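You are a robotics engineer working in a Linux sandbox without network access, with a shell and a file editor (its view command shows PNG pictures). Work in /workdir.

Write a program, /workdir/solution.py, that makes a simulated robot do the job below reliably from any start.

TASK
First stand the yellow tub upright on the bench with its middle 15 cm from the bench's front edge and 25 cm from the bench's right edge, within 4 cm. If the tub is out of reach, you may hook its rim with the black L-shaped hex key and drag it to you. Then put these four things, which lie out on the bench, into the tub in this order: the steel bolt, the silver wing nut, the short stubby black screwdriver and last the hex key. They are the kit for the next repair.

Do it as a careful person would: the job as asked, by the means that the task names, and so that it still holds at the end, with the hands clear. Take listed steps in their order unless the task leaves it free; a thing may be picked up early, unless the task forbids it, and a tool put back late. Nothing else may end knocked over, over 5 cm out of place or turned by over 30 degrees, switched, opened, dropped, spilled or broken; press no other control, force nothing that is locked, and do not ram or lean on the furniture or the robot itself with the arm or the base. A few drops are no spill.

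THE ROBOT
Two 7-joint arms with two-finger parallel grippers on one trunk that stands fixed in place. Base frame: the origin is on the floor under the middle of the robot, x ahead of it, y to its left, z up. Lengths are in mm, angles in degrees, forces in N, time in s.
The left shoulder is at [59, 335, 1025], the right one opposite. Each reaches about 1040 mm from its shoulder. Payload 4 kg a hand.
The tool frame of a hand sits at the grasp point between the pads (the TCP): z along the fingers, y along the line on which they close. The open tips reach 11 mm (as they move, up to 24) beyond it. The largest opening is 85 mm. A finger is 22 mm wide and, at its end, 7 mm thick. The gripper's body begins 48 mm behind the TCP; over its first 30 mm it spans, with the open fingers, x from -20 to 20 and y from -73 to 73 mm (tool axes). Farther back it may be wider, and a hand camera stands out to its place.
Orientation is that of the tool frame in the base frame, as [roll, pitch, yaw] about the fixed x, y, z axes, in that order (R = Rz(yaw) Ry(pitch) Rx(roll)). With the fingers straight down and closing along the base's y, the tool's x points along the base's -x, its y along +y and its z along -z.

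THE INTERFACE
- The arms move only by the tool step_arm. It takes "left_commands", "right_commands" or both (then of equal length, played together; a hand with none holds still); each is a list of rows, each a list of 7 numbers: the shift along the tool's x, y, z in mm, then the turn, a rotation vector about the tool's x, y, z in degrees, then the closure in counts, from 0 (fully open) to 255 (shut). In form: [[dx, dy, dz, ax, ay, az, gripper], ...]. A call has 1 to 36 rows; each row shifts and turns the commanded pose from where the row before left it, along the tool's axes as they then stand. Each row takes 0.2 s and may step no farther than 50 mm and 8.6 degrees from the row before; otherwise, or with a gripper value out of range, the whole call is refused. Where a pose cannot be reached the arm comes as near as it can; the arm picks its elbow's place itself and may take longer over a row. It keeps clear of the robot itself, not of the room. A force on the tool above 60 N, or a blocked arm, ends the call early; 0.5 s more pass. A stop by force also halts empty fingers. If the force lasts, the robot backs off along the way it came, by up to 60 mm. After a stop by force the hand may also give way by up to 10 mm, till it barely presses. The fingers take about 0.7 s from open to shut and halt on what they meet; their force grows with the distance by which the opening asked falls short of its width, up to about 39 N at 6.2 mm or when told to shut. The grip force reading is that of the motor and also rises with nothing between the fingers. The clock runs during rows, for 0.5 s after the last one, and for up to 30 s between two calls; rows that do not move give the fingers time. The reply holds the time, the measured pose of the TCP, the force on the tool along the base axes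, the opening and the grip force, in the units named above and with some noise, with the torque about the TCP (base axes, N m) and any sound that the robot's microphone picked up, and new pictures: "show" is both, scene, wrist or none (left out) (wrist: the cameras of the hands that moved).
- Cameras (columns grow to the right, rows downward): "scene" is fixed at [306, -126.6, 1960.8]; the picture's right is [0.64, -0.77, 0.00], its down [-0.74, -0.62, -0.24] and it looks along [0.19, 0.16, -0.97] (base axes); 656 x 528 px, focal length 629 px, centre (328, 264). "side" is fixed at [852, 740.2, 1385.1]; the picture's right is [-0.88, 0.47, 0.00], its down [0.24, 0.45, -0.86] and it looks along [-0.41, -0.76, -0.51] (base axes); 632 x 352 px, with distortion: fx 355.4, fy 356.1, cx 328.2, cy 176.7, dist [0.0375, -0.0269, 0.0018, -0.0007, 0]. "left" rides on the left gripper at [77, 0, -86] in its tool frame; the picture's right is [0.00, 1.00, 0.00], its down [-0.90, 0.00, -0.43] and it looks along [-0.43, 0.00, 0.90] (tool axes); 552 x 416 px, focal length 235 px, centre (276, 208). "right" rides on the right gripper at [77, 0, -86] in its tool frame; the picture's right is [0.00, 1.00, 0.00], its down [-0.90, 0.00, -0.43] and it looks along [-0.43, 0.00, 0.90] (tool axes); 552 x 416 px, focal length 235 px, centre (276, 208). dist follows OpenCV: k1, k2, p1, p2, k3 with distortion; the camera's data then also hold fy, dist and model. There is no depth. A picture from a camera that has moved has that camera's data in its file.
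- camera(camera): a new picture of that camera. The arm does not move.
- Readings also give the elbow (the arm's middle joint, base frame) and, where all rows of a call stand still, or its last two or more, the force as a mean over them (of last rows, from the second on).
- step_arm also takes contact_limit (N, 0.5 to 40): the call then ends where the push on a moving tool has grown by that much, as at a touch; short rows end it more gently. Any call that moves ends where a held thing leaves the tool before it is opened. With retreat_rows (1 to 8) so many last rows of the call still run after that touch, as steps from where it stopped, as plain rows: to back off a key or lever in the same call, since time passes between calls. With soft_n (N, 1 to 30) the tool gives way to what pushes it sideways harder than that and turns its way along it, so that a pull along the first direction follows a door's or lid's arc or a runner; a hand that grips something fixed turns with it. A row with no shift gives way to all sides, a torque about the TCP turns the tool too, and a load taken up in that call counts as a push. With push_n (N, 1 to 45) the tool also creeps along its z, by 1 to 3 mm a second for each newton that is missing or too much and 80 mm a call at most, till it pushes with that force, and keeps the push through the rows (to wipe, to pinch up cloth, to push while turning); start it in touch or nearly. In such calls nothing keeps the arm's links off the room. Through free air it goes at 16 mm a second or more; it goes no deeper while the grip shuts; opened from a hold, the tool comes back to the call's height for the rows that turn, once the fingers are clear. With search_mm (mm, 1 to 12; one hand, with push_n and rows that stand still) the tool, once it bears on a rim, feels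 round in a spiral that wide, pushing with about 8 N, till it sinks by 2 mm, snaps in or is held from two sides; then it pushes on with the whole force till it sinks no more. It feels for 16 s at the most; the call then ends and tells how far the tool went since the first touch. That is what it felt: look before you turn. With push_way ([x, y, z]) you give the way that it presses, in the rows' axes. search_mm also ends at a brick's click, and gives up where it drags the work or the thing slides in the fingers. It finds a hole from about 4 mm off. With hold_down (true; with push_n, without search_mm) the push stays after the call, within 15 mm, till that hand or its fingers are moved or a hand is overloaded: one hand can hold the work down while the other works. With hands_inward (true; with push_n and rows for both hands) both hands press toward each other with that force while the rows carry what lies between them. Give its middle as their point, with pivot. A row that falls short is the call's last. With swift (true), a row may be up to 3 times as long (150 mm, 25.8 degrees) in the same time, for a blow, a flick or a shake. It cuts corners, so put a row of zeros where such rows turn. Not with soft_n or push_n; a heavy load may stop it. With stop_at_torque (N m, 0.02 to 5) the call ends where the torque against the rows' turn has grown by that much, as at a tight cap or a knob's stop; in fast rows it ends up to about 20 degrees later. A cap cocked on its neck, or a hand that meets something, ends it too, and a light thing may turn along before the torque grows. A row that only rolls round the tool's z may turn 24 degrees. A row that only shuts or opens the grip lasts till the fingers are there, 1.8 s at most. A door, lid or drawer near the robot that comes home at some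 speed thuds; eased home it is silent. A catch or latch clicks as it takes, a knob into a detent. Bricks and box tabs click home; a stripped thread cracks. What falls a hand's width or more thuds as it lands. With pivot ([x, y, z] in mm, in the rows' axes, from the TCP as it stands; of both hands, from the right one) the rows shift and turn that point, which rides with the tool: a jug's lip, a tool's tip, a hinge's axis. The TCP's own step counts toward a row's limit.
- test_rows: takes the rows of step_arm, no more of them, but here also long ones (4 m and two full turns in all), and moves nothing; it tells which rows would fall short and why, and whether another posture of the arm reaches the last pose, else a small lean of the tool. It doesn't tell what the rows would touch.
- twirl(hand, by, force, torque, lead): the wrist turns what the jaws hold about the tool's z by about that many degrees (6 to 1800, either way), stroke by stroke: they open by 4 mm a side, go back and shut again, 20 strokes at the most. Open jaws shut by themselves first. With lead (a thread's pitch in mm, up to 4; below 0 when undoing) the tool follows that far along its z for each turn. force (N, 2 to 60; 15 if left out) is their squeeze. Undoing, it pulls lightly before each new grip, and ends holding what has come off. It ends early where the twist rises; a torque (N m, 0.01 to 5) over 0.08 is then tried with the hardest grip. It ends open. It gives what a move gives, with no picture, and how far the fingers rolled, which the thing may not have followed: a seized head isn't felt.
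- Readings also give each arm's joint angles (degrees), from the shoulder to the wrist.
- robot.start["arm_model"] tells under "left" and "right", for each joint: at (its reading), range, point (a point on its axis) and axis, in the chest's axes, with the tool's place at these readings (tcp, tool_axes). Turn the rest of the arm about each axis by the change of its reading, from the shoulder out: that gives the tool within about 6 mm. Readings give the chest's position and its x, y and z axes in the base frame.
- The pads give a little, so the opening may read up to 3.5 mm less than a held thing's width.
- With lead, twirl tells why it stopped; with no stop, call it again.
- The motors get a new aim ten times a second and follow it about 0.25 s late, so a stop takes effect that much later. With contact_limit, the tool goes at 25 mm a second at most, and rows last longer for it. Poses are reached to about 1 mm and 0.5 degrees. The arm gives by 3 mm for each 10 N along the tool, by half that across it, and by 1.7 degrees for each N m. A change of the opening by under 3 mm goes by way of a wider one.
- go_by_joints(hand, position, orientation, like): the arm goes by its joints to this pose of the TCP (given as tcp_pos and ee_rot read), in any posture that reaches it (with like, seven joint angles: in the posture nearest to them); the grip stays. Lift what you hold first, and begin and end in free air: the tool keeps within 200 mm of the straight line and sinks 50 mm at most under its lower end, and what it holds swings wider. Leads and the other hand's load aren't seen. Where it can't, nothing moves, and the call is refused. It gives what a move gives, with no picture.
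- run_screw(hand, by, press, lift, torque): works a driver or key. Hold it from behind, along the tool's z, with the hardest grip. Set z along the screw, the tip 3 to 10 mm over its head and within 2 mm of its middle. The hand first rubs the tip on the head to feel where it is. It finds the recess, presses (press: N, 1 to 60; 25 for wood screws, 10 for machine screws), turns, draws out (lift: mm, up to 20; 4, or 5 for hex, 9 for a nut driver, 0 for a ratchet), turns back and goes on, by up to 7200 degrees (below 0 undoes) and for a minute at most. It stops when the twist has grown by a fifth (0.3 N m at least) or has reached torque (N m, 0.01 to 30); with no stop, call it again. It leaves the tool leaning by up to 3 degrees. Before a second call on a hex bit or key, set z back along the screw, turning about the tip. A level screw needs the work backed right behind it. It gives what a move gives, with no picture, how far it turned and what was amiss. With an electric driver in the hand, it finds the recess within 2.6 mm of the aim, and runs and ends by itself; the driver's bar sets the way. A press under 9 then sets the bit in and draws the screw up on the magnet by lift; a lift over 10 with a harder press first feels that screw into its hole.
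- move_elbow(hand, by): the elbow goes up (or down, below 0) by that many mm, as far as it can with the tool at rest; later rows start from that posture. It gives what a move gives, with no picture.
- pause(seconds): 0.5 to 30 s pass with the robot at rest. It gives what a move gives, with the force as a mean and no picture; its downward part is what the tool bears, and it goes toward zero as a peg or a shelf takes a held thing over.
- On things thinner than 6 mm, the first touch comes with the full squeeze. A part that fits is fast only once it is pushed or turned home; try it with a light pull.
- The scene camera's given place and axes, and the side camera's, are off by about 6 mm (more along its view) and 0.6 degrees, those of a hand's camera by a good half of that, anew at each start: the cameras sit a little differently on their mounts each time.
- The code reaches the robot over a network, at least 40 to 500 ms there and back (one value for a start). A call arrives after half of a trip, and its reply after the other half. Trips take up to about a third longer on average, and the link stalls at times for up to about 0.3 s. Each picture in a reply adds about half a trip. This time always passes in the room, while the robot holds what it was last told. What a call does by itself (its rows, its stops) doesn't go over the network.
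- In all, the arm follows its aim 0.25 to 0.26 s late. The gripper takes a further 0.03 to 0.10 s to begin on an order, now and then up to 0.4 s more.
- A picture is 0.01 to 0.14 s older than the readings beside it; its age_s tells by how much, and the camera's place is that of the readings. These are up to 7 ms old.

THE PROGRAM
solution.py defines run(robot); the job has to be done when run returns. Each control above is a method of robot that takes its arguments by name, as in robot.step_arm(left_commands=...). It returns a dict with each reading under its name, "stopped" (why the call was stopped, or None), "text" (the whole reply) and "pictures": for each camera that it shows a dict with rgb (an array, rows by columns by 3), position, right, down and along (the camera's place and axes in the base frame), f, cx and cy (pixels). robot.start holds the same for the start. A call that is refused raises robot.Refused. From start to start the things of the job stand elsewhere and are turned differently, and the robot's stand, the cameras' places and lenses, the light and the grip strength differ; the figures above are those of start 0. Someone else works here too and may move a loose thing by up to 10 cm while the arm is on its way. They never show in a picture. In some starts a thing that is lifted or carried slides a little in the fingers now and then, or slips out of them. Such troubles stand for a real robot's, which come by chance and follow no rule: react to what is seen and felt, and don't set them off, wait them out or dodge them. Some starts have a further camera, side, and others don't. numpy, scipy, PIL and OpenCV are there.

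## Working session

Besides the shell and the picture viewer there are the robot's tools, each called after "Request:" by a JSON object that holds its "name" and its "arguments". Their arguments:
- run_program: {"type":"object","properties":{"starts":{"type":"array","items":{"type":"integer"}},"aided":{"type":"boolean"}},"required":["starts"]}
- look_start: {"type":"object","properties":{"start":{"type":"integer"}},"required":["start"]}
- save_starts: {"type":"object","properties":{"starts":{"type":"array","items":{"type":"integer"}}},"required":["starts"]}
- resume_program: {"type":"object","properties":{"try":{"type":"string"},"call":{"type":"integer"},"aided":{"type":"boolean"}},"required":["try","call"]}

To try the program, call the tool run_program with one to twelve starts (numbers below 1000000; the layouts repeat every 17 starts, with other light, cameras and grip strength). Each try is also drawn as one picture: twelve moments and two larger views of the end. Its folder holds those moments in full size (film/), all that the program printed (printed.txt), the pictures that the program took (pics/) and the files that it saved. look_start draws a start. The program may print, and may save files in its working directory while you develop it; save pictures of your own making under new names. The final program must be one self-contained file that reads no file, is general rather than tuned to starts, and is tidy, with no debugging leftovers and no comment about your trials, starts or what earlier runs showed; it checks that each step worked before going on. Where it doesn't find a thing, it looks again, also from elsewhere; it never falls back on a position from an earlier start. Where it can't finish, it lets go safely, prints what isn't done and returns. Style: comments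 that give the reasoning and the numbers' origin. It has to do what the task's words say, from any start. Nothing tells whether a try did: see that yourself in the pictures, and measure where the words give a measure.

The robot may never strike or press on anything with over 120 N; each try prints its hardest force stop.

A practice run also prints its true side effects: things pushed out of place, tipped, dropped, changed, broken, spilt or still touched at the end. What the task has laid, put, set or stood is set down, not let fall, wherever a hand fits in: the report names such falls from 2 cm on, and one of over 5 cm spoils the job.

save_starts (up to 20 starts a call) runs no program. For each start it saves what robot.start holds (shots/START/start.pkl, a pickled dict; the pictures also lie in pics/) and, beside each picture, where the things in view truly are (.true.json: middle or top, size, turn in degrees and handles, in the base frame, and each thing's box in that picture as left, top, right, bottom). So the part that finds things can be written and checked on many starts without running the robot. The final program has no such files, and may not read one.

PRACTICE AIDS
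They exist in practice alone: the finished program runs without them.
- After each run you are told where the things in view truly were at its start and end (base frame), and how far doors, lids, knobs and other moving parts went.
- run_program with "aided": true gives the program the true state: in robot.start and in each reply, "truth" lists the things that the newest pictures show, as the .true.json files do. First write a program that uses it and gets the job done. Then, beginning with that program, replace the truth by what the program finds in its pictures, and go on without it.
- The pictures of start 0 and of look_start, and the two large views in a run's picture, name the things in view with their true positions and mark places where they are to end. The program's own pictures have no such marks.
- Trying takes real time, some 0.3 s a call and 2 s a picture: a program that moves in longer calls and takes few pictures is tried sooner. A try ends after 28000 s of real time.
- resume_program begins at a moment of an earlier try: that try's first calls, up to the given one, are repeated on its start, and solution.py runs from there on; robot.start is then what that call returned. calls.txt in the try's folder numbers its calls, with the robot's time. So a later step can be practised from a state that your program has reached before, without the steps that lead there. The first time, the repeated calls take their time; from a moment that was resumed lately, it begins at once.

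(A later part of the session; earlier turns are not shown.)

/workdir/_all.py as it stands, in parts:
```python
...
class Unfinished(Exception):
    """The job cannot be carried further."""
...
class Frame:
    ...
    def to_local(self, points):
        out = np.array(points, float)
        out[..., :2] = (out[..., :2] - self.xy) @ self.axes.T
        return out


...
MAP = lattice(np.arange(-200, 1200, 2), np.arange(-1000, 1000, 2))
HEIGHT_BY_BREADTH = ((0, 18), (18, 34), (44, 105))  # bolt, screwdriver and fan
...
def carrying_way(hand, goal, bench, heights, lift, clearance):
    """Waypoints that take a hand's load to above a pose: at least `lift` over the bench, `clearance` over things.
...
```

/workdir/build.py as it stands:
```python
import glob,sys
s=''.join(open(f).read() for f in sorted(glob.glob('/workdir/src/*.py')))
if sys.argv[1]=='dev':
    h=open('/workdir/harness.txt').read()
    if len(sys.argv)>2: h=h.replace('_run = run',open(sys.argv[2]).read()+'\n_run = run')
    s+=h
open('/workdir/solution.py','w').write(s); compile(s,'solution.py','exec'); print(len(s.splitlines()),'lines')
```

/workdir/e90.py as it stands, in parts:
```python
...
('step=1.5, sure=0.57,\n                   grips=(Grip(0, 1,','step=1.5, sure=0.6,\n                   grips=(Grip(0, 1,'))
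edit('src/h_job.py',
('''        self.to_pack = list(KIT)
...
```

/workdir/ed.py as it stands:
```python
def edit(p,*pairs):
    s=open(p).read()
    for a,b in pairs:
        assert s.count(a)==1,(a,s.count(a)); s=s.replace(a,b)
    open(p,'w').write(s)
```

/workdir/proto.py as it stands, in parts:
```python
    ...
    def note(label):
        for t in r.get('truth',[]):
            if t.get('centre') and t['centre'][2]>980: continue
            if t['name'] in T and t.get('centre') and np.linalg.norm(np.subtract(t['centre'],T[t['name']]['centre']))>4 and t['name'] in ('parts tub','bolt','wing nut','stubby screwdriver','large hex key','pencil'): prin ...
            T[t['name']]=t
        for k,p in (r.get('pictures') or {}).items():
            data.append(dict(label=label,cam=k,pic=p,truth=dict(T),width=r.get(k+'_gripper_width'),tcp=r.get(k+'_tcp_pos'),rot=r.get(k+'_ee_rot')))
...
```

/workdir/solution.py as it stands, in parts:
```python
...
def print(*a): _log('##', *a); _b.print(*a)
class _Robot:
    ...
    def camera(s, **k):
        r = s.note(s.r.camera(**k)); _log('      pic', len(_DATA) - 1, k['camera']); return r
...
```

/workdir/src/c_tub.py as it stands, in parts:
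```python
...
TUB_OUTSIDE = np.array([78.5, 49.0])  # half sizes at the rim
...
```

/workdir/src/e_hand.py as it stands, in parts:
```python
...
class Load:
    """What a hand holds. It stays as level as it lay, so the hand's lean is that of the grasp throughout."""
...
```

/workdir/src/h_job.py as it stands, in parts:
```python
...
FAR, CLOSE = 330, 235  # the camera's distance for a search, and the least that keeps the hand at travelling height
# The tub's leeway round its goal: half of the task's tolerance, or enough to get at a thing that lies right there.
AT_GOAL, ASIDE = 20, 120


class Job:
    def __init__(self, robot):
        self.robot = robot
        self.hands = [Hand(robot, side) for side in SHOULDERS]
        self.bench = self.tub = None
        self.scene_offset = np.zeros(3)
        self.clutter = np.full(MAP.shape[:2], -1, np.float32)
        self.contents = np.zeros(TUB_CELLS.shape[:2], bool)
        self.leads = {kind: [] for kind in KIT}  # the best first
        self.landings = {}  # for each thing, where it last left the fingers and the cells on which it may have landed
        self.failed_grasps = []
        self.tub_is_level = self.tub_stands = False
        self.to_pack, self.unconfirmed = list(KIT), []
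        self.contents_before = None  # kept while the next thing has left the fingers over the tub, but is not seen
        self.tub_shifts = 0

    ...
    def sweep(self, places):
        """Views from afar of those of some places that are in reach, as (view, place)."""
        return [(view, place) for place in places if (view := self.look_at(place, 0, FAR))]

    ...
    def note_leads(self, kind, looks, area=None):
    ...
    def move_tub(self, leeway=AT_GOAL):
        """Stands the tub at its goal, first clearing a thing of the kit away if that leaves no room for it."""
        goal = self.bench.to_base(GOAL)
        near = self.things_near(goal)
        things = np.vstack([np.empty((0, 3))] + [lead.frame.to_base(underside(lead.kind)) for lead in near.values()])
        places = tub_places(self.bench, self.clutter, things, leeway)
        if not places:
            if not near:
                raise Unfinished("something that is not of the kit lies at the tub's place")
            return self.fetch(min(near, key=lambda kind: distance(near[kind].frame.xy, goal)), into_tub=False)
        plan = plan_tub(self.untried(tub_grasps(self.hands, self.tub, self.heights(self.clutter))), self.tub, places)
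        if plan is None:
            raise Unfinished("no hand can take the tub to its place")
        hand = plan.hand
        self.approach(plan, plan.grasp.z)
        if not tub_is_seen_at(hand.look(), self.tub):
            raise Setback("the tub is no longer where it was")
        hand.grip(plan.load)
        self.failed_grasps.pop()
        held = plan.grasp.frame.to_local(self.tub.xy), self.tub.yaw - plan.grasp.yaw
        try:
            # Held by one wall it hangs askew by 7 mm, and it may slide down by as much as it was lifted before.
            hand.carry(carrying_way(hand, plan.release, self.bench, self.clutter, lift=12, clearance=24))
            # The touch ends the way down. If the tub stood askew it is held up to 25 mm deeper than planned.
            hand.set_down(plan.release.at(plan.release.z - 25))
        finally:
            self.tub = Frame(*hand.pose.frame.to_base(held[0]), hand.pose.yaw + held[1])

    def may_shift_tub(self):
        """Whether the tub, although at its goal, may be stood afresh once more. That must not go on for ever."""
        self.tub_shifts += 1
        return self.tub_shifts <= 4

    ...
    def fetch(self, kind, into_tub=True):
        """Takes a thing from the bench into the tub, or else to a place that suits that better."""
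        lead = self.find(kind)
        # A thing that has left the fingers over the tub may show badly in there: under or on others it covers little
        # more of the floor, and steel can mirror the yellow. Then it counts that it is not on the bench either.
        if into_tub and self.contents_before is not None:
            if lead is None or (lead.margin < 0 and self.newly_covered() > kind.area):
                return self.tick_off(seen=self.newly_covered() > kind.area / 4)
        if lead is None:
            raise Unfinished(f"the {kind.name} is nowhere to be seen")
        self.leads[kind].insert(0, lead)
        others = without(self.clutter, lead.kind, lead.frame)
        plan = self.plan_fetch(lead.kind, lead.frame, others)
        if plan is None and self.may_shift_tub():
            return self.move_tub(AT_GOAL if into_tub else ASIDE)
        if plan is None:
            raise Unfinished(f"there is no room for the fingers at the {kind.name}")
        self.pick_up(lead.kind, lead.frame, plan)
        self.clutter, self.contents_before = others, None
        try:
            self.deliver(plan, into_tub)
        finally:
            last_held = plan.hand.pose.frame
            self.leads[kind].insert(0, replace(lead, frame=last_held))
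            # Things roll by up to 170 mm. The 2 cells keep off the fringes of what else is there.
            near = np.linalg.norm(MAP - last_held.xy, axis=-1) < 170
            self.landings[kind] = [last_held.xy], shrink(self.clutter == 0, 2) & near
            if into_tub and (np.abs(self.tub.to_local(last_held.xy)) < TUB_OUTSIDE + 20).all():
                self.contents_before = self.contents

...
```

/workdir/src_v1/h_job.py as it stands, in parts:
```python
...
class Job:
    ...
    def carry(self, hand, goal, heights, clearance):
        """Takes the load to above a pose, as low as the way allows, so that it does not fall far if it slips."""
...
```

Request:
{"name": "run_program", "arguments": {"starts": [82,84,71], "aided": true}}

```text
start 82: the program ran to its end; ended at 271 s after 126 calls; force stops 0; side effects: none; picture: runs/027_start82/film.png
truly, at the start (base frame, mm): parts tub middle [780.0, -176.0, 835.0], turned 54.0 degrees; bolt middle [660.0, -34.0, 809.0], turned 33.0 degrees; wing nut middle [569.0, 250.0, 810.0], turned 42.0 degrees; stubby screwdriver middle [504.0, -194.0, 816.0], turned -51.0 degrees; large hex key middle [501.0, 363.0, 804.0], turned -124.0 degrees; fan plug middle [666.0, 314.0, 807.0], turned 11.0 degrees; fan lock ring middle [665.0, 325.0, 808.0], turned to 360.0 degrees (shut 0.0, open 360.0); fan lead middle [782.0, 118.0, 802.0]
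truly, at the end (base frame, mm): parts tub middle [512.0, -2.0, 842.0], turned 160.0 degrees; work bench top [750.0, 600.0, 800.0], turned -90.0 degrees; bolt middle [504.0, 68.0, 808.0], turned -17.0 degrees; wing nut middle [569.0, 250.0, 810.0], turned 42.0 degrees; stubby screwdriver middle [504.0, -194.0, 816.0], turned -51.0 degrees; large hex key middle [501.0, 363.0, 804.0], turned -124.0 degrees; down arrow button middle [713.0, 625.0, 855.0], slid to -0.0 (shut 0.0, open 1.0); power button middle [713.0, 573.0, 855.0], slid to -0.0 (shut 0.0, open 1.0)
truly, parts that move: fan lock ring turns from 0 (shut) to 360 (open) degrees: 360 at the start, 360 to 360 on the way, 360 at the end; fan rotor turns from 0 (shut) to 360 (open) degrees: -0 at the start, -0 to -0 on the way, -0 at the end; bottom third small parts cabinet drawer slides from 0 (shut) to 125 (open) mm: 0 at the start, 0 to 0 on the way, 0 at the end; bottom right small parts cabinet drawer slides from 0 (shut) to 125 (open) mm: 0 at the start, 0 to 0 on the way, 0 at the end; third third small parts cabinet drawer slides from 0 (shut) to 125 (open) mm: 0 at the start, 0 to 0 on the way, 0 at the end; third right small parts cabinet drawer slides from 0 (shut) to 125 (open) mm: 0 at the start, 0 to 0 on the way, 0 at the end; bottom second small parts cabinet drawer slides from 0 (shut) to 125 (open) mm: 0 at the start, 0 to 0 on the way, 0 at the end; sensor housing slides from 0 (shut) to 0 (open) mm: 0 at the start, 0 to 0 on the way, 0 at the end
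Not done, because the bolt is nowhere to be seen: packing the bolt, packing the wing nut, packing the screwdriver, packing the hex key.

start 84: the program ran to its end; ended at 312 s after 133 calls; force stops 0; side effects: none; picture: runs/027_start84/film.png
truly, at the start (base frame, mm): parts tub middle [513.0, -767.0, 835.0], turned -135.0 degrees; work bench top [955.0, -177.0, 800.0], turned -135.0 degrees; bolt middle [492.0, -383.0, 809.0], turned -127.0 degrees; wing nut middle [571.0, -336.0, 810.0], turned 135.0 degrees; stubby screwdriver middle [336.0, -644.0, 816.0], turned -89.0 degrees; large hex key middle [553.0, -150.0, 804.0], turned 157.0 degrees; pencil middle [554.0, -641.0, 804.0], turned -49.0 degrees; fan lead middle [636.0, -540.0, 802.0]; fan plug middle [694.0, -319.0, 807.0], turned -34.0 degrees; fan lock ring middle [700.0, -311.0, 808.0], turned to 360.0 degrees (shut 0.0, open 360.0)
truly, at the end (base frame, mm): parts tub middle [354.0, -433.0, 835.0], turned -166.0 degrees; bolt middle [343.0, -375.0, 813.0], turned -166.0 degrees; wing nut middle [349.0, -403.0, 814.0], turned -165.0 degrees; stubby screwdriver middle [346.0, -449.0, 821.0], turned 78.0 degrees; large hex key middle [350.0, -441.0, 809.0], turned 105.0 degrees; pencil middle [554.0, -641.0, 804.0], turned -49.0 degrees; fan lead middle [636.0, -540.0, 802.0]
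truly, parts that move: fan lock ring turns from 0 (shut) to 360 (open) degrees: 360 at the start, 360 to 360 on the way, 360 at the end; fan rotor turns from 0 (shut) to 360 (open) degrees: -0 at the start, -0 to -0 on the way, -0 at the end; unit button slides from 0 (shut) to 2 (open) mm: -0 at the start, -0 to -0 on the way, -0 at the end; heater lock ring turns from 0 (shut) to 360 (open) degrees: 0 at the start, 0 to 0 on the way, 0 at the end; power button slides from 0 (shut) to 1 (open) mm: -0 at the start, -0 to -0 on the way, -0 at the end; bottom right small parts cabinet drawer slides from 0 (shut) to 125 (open) mm: 0 at the start, 0 to 0 on the way, 0 at the end; third right small parts cabinet drawer slides from 0 (shut) to 125 (open) mm: 0 at the start, 0 to 0 on the way, 0 at the end; sensor housing slides from 0 (shut) to 0 (open) mm: 0 at the start, 0 to 0 on the way, 0 at the end
The bolt is in the tub.
The wing nut is in the tub.
The screwdriver is in the tub.
The hex key is in the tub.
All steps are done and the tub stands at its place.

start 71: the program ran to its end; ended at 379 s after 156 calls; force stops 0; side effects: none; picture: runs/027_start71/film.png
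truly, at the start (base frame, mm): parts tub middle [775.0, -203.0, 835.0], turned -90.0 degrees; bolt middle [564.0, 97.0, 809.0], turned 107.0 degrees; wing nut middle [408.0, 294.0, 810.0], turned -143.0 degrees; stubby screwdriver middle [396.0, -235.0, 816.0], turned 86.0 degrees; large hex key middle [586.0, 232.0, 804.0], turned -134.0 degrees
truly, at the end (base frame, mm): parts tub middle [510.0, -46.0, 835.0], turned -91.0 degrees; bolt middle [461.0, -47.0, 813.0], turned 108.0 degrees; wing nut middle [486.0, -31.0, 814.0], turned 99.0 degrees; stubby screwdriver middle [531.0, -52.0, 820.0], turned 140.0 degrees; large hex key middle [516.0, -46.0, 819.0], turned -177.0 degrees; heater lead middle [695.0, 622.0, 805.0]
truly, parts that move: fan lock ring turns from 0 (shut) to 360 (open) degrees: 360 at the start, 360 to 360 on the way, 360 at the end; fan rotor turns from 0 (shut) to 360 (open) degrees: -0 at the start, -0 to -0 on the way, -0 at the end; bottom third small parts cabinet drawer slides from 0 (shut) to 125 (open) mm: 0 at the start, 0 to 0 on the way, 0 at the end; bottom right small parts cabinet drawer slides from 0 (shut) to 125 (open) mm: 0 at the start, 0 to 0 on the way, 0 at the end; third third small parts cabinet drawer slides from 0 (shut) to 125 (open) mm: 0 at the start, 0 to 0 on the way, 0 at the end; third right small parts cabinet drawer slides from 0 (shut) to 125 (open) mm: 0 at the start, 0 to 0 on the way, 0 at the end; heater lock ring turns from 0 (shut) to 360 (open) degrees: 0 at the start, 0 to 0 on the way, 0 at the end; power button slides from 0 (shut) to 1 (open) mm: -0 at the start, -0 to -0 on the way, -0 at the end
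The bolt is in the tub.
The wing nut is in the tub.
Looking again, because the load slipped out of the fingers.
The screwdriver is in the tub.
The hex key is in the tub.
All steps are done and the tub stands at its place.
```

```bash
cd /workdir && python3 sum2.py runs/027_start82; cat runs/027_start82/log.txt | cut -c1-200 | head -150
```

```text
===== runs/027_start82 [' 270.8 real 551.3052213191986 cpu 160.237091014']
 corner [F(362,-414,-0) 50]; corner [F(420,-470,-0) 28.8]; corner [F(362,-251,0) 101]; corner [F(358,-251,-0) 97]; bolt 0.88; wing 0.81/0.53t; scre 0.63/0.54; hex 0.80/0.59; tub(mis 1.20 A0 ERR 1.0 -0 at [421 76]);
105.3 MOVE_TUB: ex 0.73  ERR bolt [2.0 0.91] 2; ex 0.76  ERR screwdriver [2.7 -1.20] -2; plan 7.9 r lean 0,0 w3/36 dz 0; seen -0.26/-0.01/0.45; grip 2.7; way 34 12x6/42x12; low@65; low@63; tub(mis 2.8 A0 ERR 5.3 -0 at [155 245]);
148.3 FETCH BOLT: ex 0.07  ERR bolt [224 68] -25 tilt 60; bolt 0.71/0.43; ex 0.49  ERR bolt [2.9 537] -73 tilt 60; ex 0.30  ERR bolt [77 290] -61 tilt 60; ex 0.46  ERR bolt [1.64 537] -74 tilt 60; ## Not done, because the bolt is nowhere to be seen: packing the bolt, packing the wing nut, packing the screwdriver, packing the hex key.;
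   0.0       TRUTH parts tub [780, -176, 835] 54.0 tilt 0 [800.0, 870.0]
   0.0       TRUTH bolt [660, -34, 809] 33.0 tilt 0 [800.0, 817.0]
   0.0       TRUTH wing nut [569, 250, 810] 42.0 tilt 0 [800.0, 819.0]
   0.0       TRUTH stubby screwdriver [504, -194, 816] -51.0 tilt 0 [800.0, 833.0]
   0.0       TRUTH large hex key [501, 363, 804] -124.0 tilt 0 [800.0, 807.0]
   0.0       TRUTH fan plug [666, 314, 807] 11.0 tilt 95 [796.0, 818.0]
   0.0 survey 
  14.5       pic 3 scene
  14.5   fit_tub  => [F(787,-181,144) 1.61] 
  14.5   guess_corners [787 -181] => [F(372,-446,0) F(382,-488,1) F(378,-253,1) F(332,-438,-3)] 
  21.1       pic 4 right
  23.5       TRUTH pencil [792, -12, 804] -4.0 tilt 0 [800.0, 808.0]
  24.7       pic 5 right
  24.7   refine_corner [. .] F(372,-446,0) => [F(362,-414,-0) 50] 
  29.6       pic 6 right
  33.2       pic 7 right
  33.2   refine_corner [. .] F(382,-488,1) => [F(420,-470,-0) 28.8] 
  38.7       pic 8 right
  42.2       pic 9 right
  42.2   refine_corner [. .] F(378,-253,1) => [F(362,-251,0) 101] 
  54.5       pic 10 left
  58.1       pic 11 left
  61.7       pic 12 left
  65.2       pic 13 left
  65.2   refine_corner [6] F(362,-251,0) => [F(358,-251,-0) 97] 
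  65.2 note_leads bolt [6]
  65.2       leads bolt [[0.88 F(661,-32,36)]]
  65.2   note_leads  => None 
  65.2 note_leads wing nut [6]
  65.2       leads wing nut [[0.81 F(568,249,0)] [0.53t F(733,368,168)] [0.51t F(473,-183,96)] [0.48t F(678,514,-180)] [0.46t F(516,-222,-90)]]
  65.2   note_leads  => None 
  65.2 note_leads screwdriver [6]
  65.2       leads screwdriver [[0.63 F(506,-198,-54)] [0.54 F(471,-153,126)] [0.53 F(560,-249,138)] [0.45 F(664,244,-78)] [0.40 F(870,36,174)]]
  65.2   note_leads  => None 
  65.2 note_leads hex key [6]
  65.2       leads hex key [[0.80 F(486,371,-126)] [0.59 F(668,245,90,m)] [0.55 F(872,43,6,m)] [0.40 F(649,-51,36)]]
  65.2   note_leads  => None 
  65.2 look_into_tub 
 105.3       pic 14 right
 105.3   fit_tub  => [F(779,-177,-36) 1.20] 
 105.3   look_into_tub  => 1.20 F(779,-177,-36) area 0 ERR 1.0 -0 at [421 76]
 105.3   survey  => None 
 105.3 move_tub 
 105.3 examine bolt [661 -32]
 108.9       pic 15 right
 108.9       sight bolt 120 [0.78 F(663,-31,36)]
 108.9       sight bolt 5 [0.73 F(661,-32,34)]
 108.9       sight bolt 5 [0.73 F(661,-32,34)]
 108.9   examine  => [0.73 F(661,-32,34)] ERR bolt [2.0 0.91] 2 tilt 0
 108.9 examine screwdriver [506 -198]
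 114.4       pic 16 right
 114.4       sight screwdriver 120 [0.68 F(505,-196,-54)]
 114.4       sight screwdriver 5 [0.76 F(505,-197,-52)]
 114.4       sight screwdriver 5 [0.76 F(505,-196,-52)]
 114.4   examine  => [0.76 F(505,-197,-52)] ERR screwdriver [2.7 -1.20] -2 tilt 0
 114.4   plan_tub [96] F(779,-177,-36) [36] => Plan(7.9 right P(731,-200,864.0|-36,0,0) open 36 w 3 -> P(545,-42,864.0|70,0,0)) 
 128.8   lower right P(731,-200,864.0|-36,0,0) => 0.80 P(732,-200,864.8|-36,0,0) w 37.0 F [-0.4, -0.3, -0.1]
 128.8       pic 17 right
 128.8   tub_is_seen_at F(779,-177,-36) => True n 414 [-0.26 -0.01 0.45]
 130.6   grip right Load(3) => None P(732,-200,866.9|-36,0,1) w 2.7 F [-1.8, -0.1, 3.3]
 130.6   carrying_way right P(545,-42,864.0|70,0,0) F(358,-251,-0) => [18] WAY bend 34 lifts 12x6/42x12
 136.8       TRUTH parts tub [508, -3, 853] 160.0 tilt 3 [814.0, 892.0]
 136.8       TRUTH bolt [507, 66, 808] -17.0 tilt 60 [795.0, 822.0]
 137.9   carry right [18] => None P(545,-42,906.8|70,-0,-0) w 2.7 F [0.0, 0.4, 0.2]
 137.9 set_down right P(545,-42,839.0|70,0,0)
 139.2       TRUTH parts tub [510, -2, 850] 159.0 tilt 2 [813.0, 886.0]
 139.2       REPLY ['touch']
 139.2   lower right P(545,-42,836.0|70,0,0) => 65 P(545,-42,900.7|69,0,-0) w 2.7 F [-0.2, -0.5, 0.2]
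 140.3       TRUTH bolt [504, 68, 808] -17.0 tilt 60 [795.0, 822.0]
 140.3       REPLY ['touch']
 140.3   lower right P(545,-42,836.0|70,0,0) => 63 P(546,-41,898.9|70,0,0) w 3.1 F [-0.5, -0.5, -0.1]
 141.8       TRUTH parts tub [512, -2, 842] 160.0 tilt 5 [799.0, 884.0]
 143.3   set_down  => None P(545,-42,935.2|70,-0,-0) w 14.0 F [-0.4, 0.6, 0.1]
 143.3   move_tub  => None 
 143.3 look_into_tub 
 148.3       pic 18 right
 148.3   fit_tub  => [F(513,-7,70) 2.8] 
 148.3   look_into_tub  => 2.8 F(513,-7,70) area 0 ERR 5.3 -0 at [155 245]
 148.3 fetch bolt
 148.3 examine bolt [661 -32] None
 151.9       pic 19 right
 151.9       sight bolt 120 [0.25 F(743,63,144)]
 151.9       sight bolt 5 [0.07 F(738,67,138)]
 151.9       sight bolt 5 [0.07 F(738,67,138)]
 151.9   examine  => [0.07 F(738,67,138)] ERR bolt [224 68] -25 tilt 60
 157.8       pic 20 right
 161.2       pic 21 right
 164.6       pic 22 right
 169.3       pic 23 right
 172.7       pic 24 right
 175.9       pic 25 right
 180.4       pic 26 right
 191.4       pic 27 left
 194.9       pic 28 left
 199.6       pic 29 left
 203.0       pic 30 left
 206.5       pic 31 left
 210.0       pic 32 left
 213.4       pic 33 left
 216.7       pic 34 left
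 216.7 note_leads bolt [15] None
 216.7       leads bolt [[0.71 F(688,591,90)] [0.43 F(663,322,102)] [0.39 F(748,511,66)]]
 216.7   note_leads  => None 
 216.7 examine bolt [688 591] None
 249.8       pic 35 left
 249.8       sight bolt 120 [0.52 F(665,582,90)]
 249.8       sight bolt 5 [0.49 F(664,580,90)]
 249.8       sight bolt 5 [0.49 F(664,580,90)]
 249.8   examine  => [0.49 F(664,580,90)] ERR bolt [2.9 537] -73 tilt 60
 249.8 examine bolt [663 322] None
 255.4       pic 36 left
 255.4       sight bolt 120 [0.35 F(662,323,102)]
 255.4       sight bolt 5 [0.30 F(662,323,102)]
 255.4       sight bolt 5 [0.30 F(662,323,102)]
 255.4   examine  => [0.30 F(662,323,102)] ERR bolt [77 290] -61 tilt 60
 255.4 examine bolt [748 511] None
 260.7       pic 37 left
 260.7       sight bolt 120 [0.48 F(668,588,84)]
 264.9       pic 38 left
 264.9       sight bolt 120 [0.44 F(664,581,90)]
 264.9       sight bolt 5 [0.46 F(663,581,88)]
 264.9       sight bolt 5 [0.46 F(663,581,88)]
 264.9   examine  => [0.46 F(663,581,88)] ERR bolt [1.64 537] -74 tilt 60
 264.9 ## Not done, because the bolt is nowhere to be seen: packing the bolt, packing the wing nut, packing the screwdriver, packing the hex key.
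 270.8 real 551.3052213191986 cpu 160.237091014
```

View /workdir/runs/027_start82/film.png

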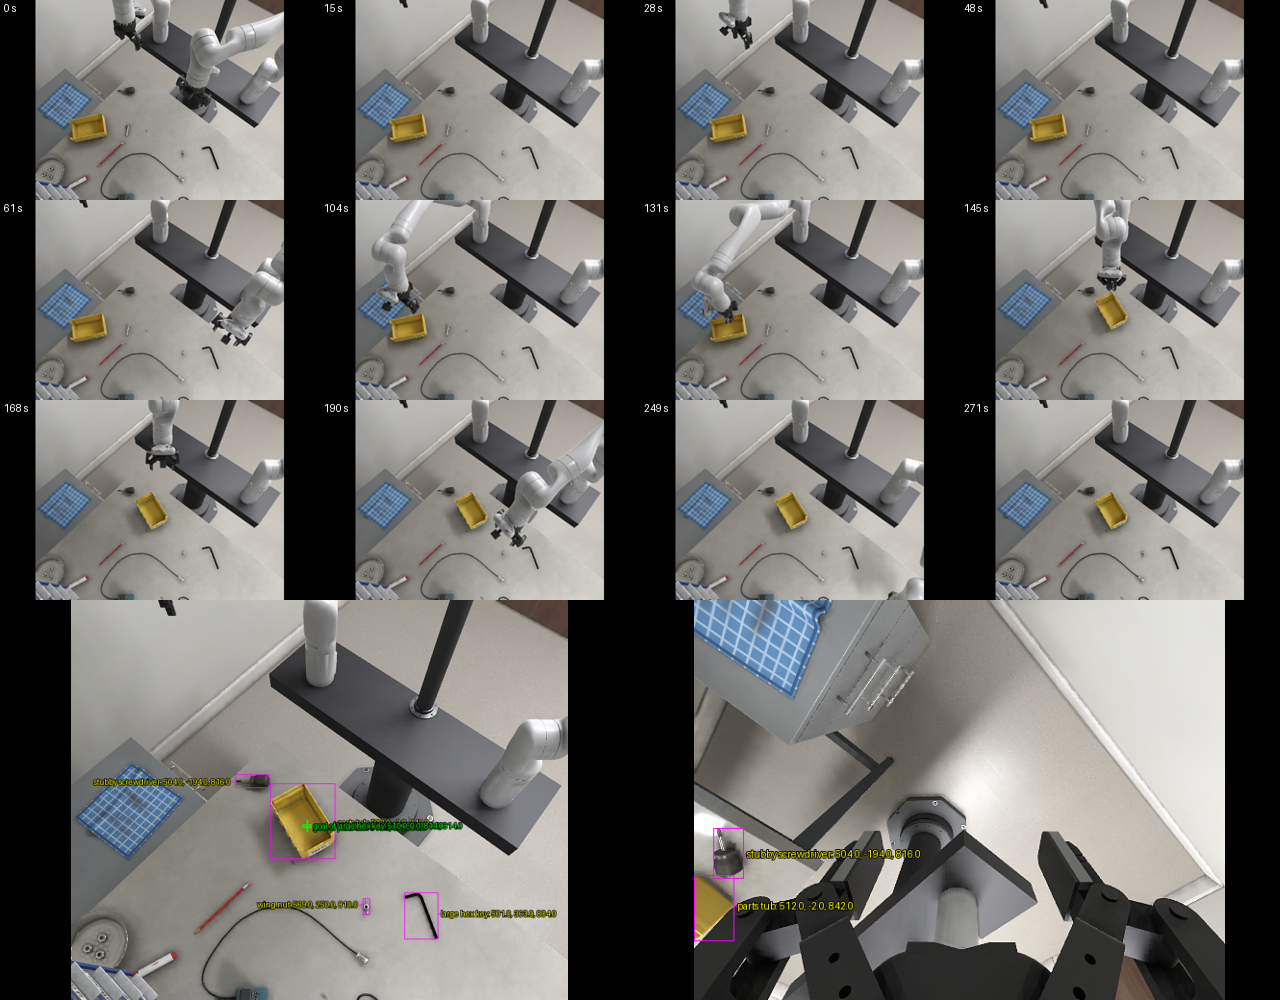

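```bash
cd /workdir && cat > t50.py <<'EOF'
import glob,re
for f in sorted(glob.glob('runs/*/log.txt')):
    L=open(f).read().split('\n')
    for i,l in enumerate(L):
        if 'grip' in l and 'Load(3)' in l and '=> None' in l:
            gz=float(re.search(r'P\(.*?,.*?,(.*?)\|',l)[1]); way='';res=''; tr=[]
            for m in L[i+1:i+25]:
                if 'WAY' in m: way=m.split('WAY')[1]
                if 'TRUTH parts tub' in m: tr.append(m.split('TRUTH parts tub')[1].split(']',1)[1].strip().split(' ',1)[1])
                if ' carry ' in m: res+=' cz %.0f'%(float(re.search(r'P\(.*?,.*?,(.*?)\|',m)[1])-gz)
                if ' lower ' in m: res+=' touch %.0f'%(float(re.findall(r'P\(.*?,.*?,(.*?)\|',m)[-1])-gz)
                if 'slipped' in m: res+=' SLIPPED'; break
                if 'move_tub' in m: break
            t=re.findall(r'touch (-?\d+)',res)
            if 'SLIP' in res or (t and int(t[0])>8): print(f[5:-8],way,res,tr[:3])
EOF
python3 t50.py; grep -l "Load(3)" runs/*/log.txt | wc -l
```

```text
011_start10   cz -1 touch 32 touch 32 ['tilt 3 [825.0, 901.0]', 'tilt 2 [829.0, 902.0]', 'tilt 0 [800.0, 870.0]']
011_start9   cz -2 touch 35 touch 34 ['tilt 3 [824.0, 900.0]', 'tilt 2 [827.0, 901.0]', 'tilt 9 [799.0, 891.0]']
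013_start10  bend 0 lifts 12x19  cz 11 touch 10 touch 10 ['tilt 3 [805.0, 880.0]', 'tilt 1 [800.0, 871.0]']
015_start37  bend 0 lifts 42x14  SLIPPED ['tilt 0 [800.0, 870.0]']
015_start41  bend 82 lifts 12x20  cz 10 touch 9 touch 8 ['tilt 3 [803.0, 879.0]', 'tilt 5 [801.0, 886.0]', 'tilt 4 [799.0, 882.0]']
018_start53  bend 15 lifts 12x17/42x3  cz 38 touch 9 touch 8 ['tilt 3 [801.0, 877.0]', 'tilt 3 [828.0, 904.0]', 'tilt 2 [800.0, 874.0]']
019_start54  bend 200 lifts 12x22/42x1/58x10  cz 56 touch 16 touch 16 ['tilt 3 [805.0, 880.0]', 'tilt 2 [855.0, 930.0]', 'tilt 2 [853.0, 927.0]']
019_start54  bend 0 lifts 12x3/58x9  cz 54 touch 20 touch 19 ['tilt 3 [804.0, 879.0]', 'tilt 2 [849.0, 923.0]', 'tilt 3 [847.0, 923.0]']
019_start54  bend 15 lifts 12x4/58x9  cz 55 touch 19 touch 18 ['tilt 3 [803.0, 878.0]', 'tilt 2 [851.0, 926.0]', 'tilt 2 [817.0, 891.0]']
019_start57  bend 52 lifts 12x6/42x1/58x9  cz 57 touch 17 touch 17 ['tilt 3 [804.0, 879.0]', 'tilt 3 [853.0, 928.0]', 'tilt 3 [814.0, 890.0]']
019_start59  bend 6 lifts 12x6/42x4/58x5  cz 59 touch 18 touch 18 ['tilt 3 [808.0, 884.0]', 'tilt 3 [858.0, 933.0]', 'tilt 2 [815.0, 890.0]']
019_start59  bend 0 lifts 42x2/58x7  cz 57 touch 17 touch 16 ['tilt 3 [835.0, 910.0]', 'tilt 2 [854.0, 928.0]', 'tilt 3 [812.0, 891.0]']
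019_start65  bend 0 lifts 12x3/58x8  cz 57 touch 16 touch 16 ['tilt 3 [804.0, 880.0]', 'tilt 2 [854.0, 929.0]', 'tilt 3 [812.0, 888.0]']
020_start52  bend 98 lifts 12x22/42x2/58x3  cz 55 touch 18 touch 18 ['tilt 3 [805.0, 880.0]', 'tilt 3 [847.0, 926.0]', 'tilt 4 [844.0, 926.0]']
020_start52  bend 15 lifts 12x2/42x2/58x7  cz 58 touch 24 touch 25 ['tilt 3 [809.0, 884.0]', 'tilt 3 [851.0, 926.0]', 'tilt 3 [848.0, 923.0]']
020_start52  bend 0 lifts 12x3/42x1/58x4  cz 56 touch 33 touch 33 ['tilt 3 [805.0, 880.0]', 'tilt 3 [853.0, 928.0]', 'tilt 3 [826.0, 904.0]']
020_start52  bend 7 lifts 12x3/42x2/58x7  cz 56 touch 21 touch 21 ['tilt 3 [806.0, 881.0]', 'tilt 3 [851.0, 926.0]', 'tilt 2 [815.0, 890.0]']
020_start52  bend 0 lifts 58x12  cz 55 touch 9 touch 9 ['tilt 3 [848.0, 923.0]', 'tilt 2 [845.0, 921.0]', 'tilt 3 [800.0, 875.0]']
020_start57  bend 52 lifts 12x6/42x1/58x9  cz 55 touch 17 touch 17 ['tilt 3 [805.0, 880.0]', 'tilt 2 [854.0, 928.0]', 'tilt 2 [814.0, 890.0]']
020_start57  bend 6 lifts 12x2/42x1/58x9  cz 57 touch 18 touch 17 ['tilt 2 [806.0, 881.0]', 'tilt 3 [854.0, 929.0]', 'tilt 2 [817.0, 890.0]']
020_start57  bend 1 lifts 12x3/42x2/58x5  cz 57 touch 30 touch 30 ['tilt 3 [807.0, 881.0]', 'tilt 3 [853.0, 929.0]', 'tilt 2 [827.0, 901.0]']
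020_start57  bend 20 lifts 12x4/58x7  cz 56 touch 18 touch 17 ['tilt 3 [806.0, 880.0]', 'tilt 3 [852.0, 928.0]', 'tilt 2 [817.0, 890.0]']
020_start59  bend 25 lifts 12x4/42x3/58x5  cz 55 touch 18 touch 18 ['tilt 3 [804.0, 880.0]', 'tilt 2 [854.0, 929.0]', 'tilt 3 [815.0, 890.0]']
020_start59  bend 0 lifts 42x3/58x6  cz 56 touch 18 touch 18 ['tilt 2 [835.0, 910.0]', 'tilt 3 [854.0, 930.0]', 'tilt 3 [814.0, 890.0]']
020_start59  bend 0 lifts 42x1/58x7  cz 55 touch 18 touch 17 ['tilt 3 [834.0, 908.0]', 'tilt 3 [853.0, 929.0]', 'tilt 3 [852.0, 927.0]']
020_start65  bend 0 lifts 12x5/58x8  cz 57 touch 17 touch 17 ['tilt 3 [805.0, 880.0]', 'tilt 3 [854.0, 929.0]', 'tilt 3 [814.0, 889.0]']
020_start65  bend 7 lifts 12x1/42x1/58x7  cz 58 touch 28 touch 28 ['tilt 3 [841.0, 916.0]', 'tilt 2 [843.0, 918.0]', 'tilt 2 [815.0, 889.0]']
020_start65  bend 0 lifts 12x3/42x1/58x6  cz 58 touch 19 touch 18 ['tilt 3 [808.0, 882.0]', 'tilt 3 [854.0, 929.0]', 'tilt 2 [817.0, 890.0]']
022_start71  bend 84 lifts 12x22  cz 12 touch 11 touch 11 ['tilt 3 [804.0, 879.0]', 'tilt 1 [800.0, 872.0]']
022_start76  bend 63 lifts 12x21  cz 12 touch 11 touch 11 ['tilt 1 [800.0, 871.0]']
025_start80  bend 38 lifts 12x5/42x1/58x11  SLIPPED ['tilt 3 [806.0, 880.0]', 'tilt 0 [800.0, 870.0]']
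027_start82  bend 34 lifts 12x6/42x12  cz 40 touch 34 touch 32 ['tilt 3 [814.0, 892.0]', 'tilt 2 [813.0, 886.0]', 'tilt 5 [799.0, 884.0]']
70
```

```bash
cd /workdir && cat pk.py; python3 pk.py v/a.png 2 1 027_start82:17,18
```

```text
import sys,pickle,cv2,numpy as np
out,n,sc=sys.argv[1],int(sys.argv[2]),float(sys.argv[3]); ims=[]
for a in sys.argv[4:]:
    run,idx=a.split(':'); D=pickle.load(open('runs/'+run+'/data.pkl','rb'))
    for i in map(int,idx.split(',')):
        im=cv2.resize(D[i]['pic']['rgb'][:,:,::-1],(int(552*sc),int(416*sc)),interpolation=cv2.INTER_AREA)
        cv2.putText(im,f"{run.split('start')[-1]}:{i} {D[i]['label']}",(5,16),0,0.5,(0,0,255),1); ims.append(im)
while len(ims)%n: ims.append(ims[0]*0)
cv2.imwrite(out,np.vstack([np.hstack(ims[i:i+n]) for i in range(0,len(ims),n)]))
```

```bash
cd /workdir && cat > e91.py <<'EOF'
from ed import edit
edit('src/h_job.py',
('''# The tub's leeway round its goal: half of the task's tolerance, or enough to get at a thing that lies right there.
AT_GOAL, ASIDE = 20, 120
''','''# The tub's leeway round its goal: half of the task's tolerance, or more than its own length, to lay that place bare.
AT_GOAL, ASIDE = 20, 180
'''),
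('''        self.tub_is_level = self.tub_stands = False
''','''        self.tub_is_level = self.tub_stands = self.looked_under_tub = False
'''),
('''            # Held by one wall it hangs askew by 7 mm, and it may slide down by as much as it was lifted before.
            hand.carry(carrying_way(hand, plan.release, self.bench, self.clutter, lift=12, clearance=24))
''','''            # Held by one wall it hangs askew by 7 mm, and it may slide down by 30 mm before it leaves the fingers.
            hand.carry(carrying_way(hand, plan.release, self.bench, self.clutter, lift=12, clearance=38))
'''),
('''    def may_shift_tub(self):
''','''    def look_under_tub(self, kind):
        """Stands the tub aside, in case it has come down on a thing, and takes leads from where it stood."""
        stood = self.tub
        self.clutter[(np.abs(stood.to_local(MAP)) < TUB_OUTSIDE).all(-1)] = HEIGHT_BY_BREADTH[0][1]  # until it is seen
        self.move_tub(ASIDE)
        self.note_leads(kind, self.sweep([stood.xy]))
        self.looked_under_tub = True

    def may_shift_tub(self):
'''),
('''        if lead is None:
            raise Unfinished(f"the {kind.name} is nowhere to be seen")
''','''        if lead is None and not self.looked_under_tub:
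            return self.look_under_tub(kind)
        if lead is None:
            raise Unfinished(f"the {kind.name} is nowhere to be seen")
'''))
EOF
python3 e91.py; ls hook_*; cat runs/027_start82/calls.txt | sed -n 50,75p | cut -c1-150
cat > hook_resume.py <<'EOF'
_init0 = _Robot.__init__
def _init1(s, r):
    st = dict(r.start); st['pictures'] = dict(st.get('pictures') or {})
    for c in ('left', 'right'):
        rep = r.camera(camera=c); st.update({k: v for k, v in rep.items() if k != 'pictures'}); st['pictures'][c] = rep['pictures'][c]
    s.r = r; s.start = st; s.Refused = r.Refused; s.note(st)
_Robot.__init__ = _init1
EOF
python3 build.py dev hook_resume.py
```

```text
hook_b.py
hook_c.py
hook_d.py
hook_drop.py
hook_e.py
hook_j.py
hook_k.py
hook_n.py
hook_r.py
50 128.8 s step_arm
51 128.9 s camera
52 130.6 s step_arm
53 132.2 s step_arm
54 136.8 s step_arm
55 137.9 s step_arm
56 139.2 s step_arm
57 140.3 s step_arm
58 141.8 s step_arm
59 143.3 s step_arm
60 145.4 s step_arm
61 146.6 s step_arm
62 148.3 s step_arm
63 148.4 s camera
64 150.7 s step_arm
65 151.9 s step_arm
66 151.9 s camera
67 156.6 s step_arm
68 157.8 s step_arm
69 157.8 s camera
70 160.0 s step_arm
71 161.2 s step_arm
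72 161.2 s camera
73 163.4 s step_arm
74 164.6 s step_arm
75 164.7 s camera
1600 lines
```

Request:
{"name": "resume_program", "arguments": {"try": "027_start82", "call": 63, "aided": true}}

```text
start 82: the program ran to its end; ended at 821 s after 332 calls; force stops 0; side effects: none; picture: runs/028_start82/film.png
truly, at the start (base frame, mm): parts tub middle [780.0, -176.0, 835.0], turned 54.0 degrees; bolt middle [660.0, -34.0, 809.0], turned 33.0 degrees; wing nut middle [569.0, 250.0, 810.0], turned 42.0 degrees; stubby screwdriver middle [504.0, -194.0, 816.0], turned -51.0 degrees; large hex key middle [501.0, 363.0, 804.0], turned -124.0 degrees; fan plug middle [666.0, 314.0, 807.0], turned 11.0 degrees; fan lock ring middle [665.0, 325.0, 808.0], turned to 360.0 degrees (shut 0.0, open 360.0); fan lead middle [782.0, 118.0, 802.0]
truly, at the end (base frame, mm): parts tub middle [515.0, -22.0, 835.0], turned 80.0 degrees; bolt middle [546.0, -32.0, 813.0], turned 0.0 degrees; wing nut middle [537.0, -5.0, 814.0], turned -103.0 degrees; stubby screwdriver middle [494.0, -23.0, 822.0], turned 22.0 degrees; large hex key middle [519.0, -1.0, 812.0], turned -32.0 degrees
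truly, parts that move: fan lock ring turns from 0 (shut) to 360 (open) degrees: 360 at the start, 360 to 360 on the way, 360 at the end; fan rotor turns from 0 (shut) to 360 (open) degrees: -0 at the start, -0 to -0 on the way, -0 at the end; bottom third small parts cabinet drawer slides from 0 (shut) to 125 (open) mm: 0 at the start, 0 to 0 on the way, 0 at the end; bottom right small parts cabinet drawer slides from 0 (shut) to 125 (open) mm: 0 at the start, 0 to 0 on the way, 0 at the end; third third small parts cabinet drawer slides from 0 (shut) to 125 (open) mm: 0 at the start, 0 to 0 on the way, 0 at the end; third right small parts cabinet drawer slides from 0 (shut) to 125 (open) mm: 0 at the start, 0 to 0 on the way, 0 at the end; bottom second small parts cabinet drawer slides from 0 (shut) to 125 (open) mm: 0 at the start, 0 to 0 on the way, 0 at the end; heater lock ring turns from 0 (shut) to 360 (open) degrees: 0 at the start, 0 to 0 on the way, 0 at the end
Looking again, because the tub is no longer where it was.
The bolt is in the tub.
Looking again, because the load slipped out of the fingers.
The wing nut is in the tub.
The screwdriver is in the tub.
Looking again, because the load slipped out of the fingers.
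The hex key is in the tub.
All steps are done and the tub stands at its place.
```

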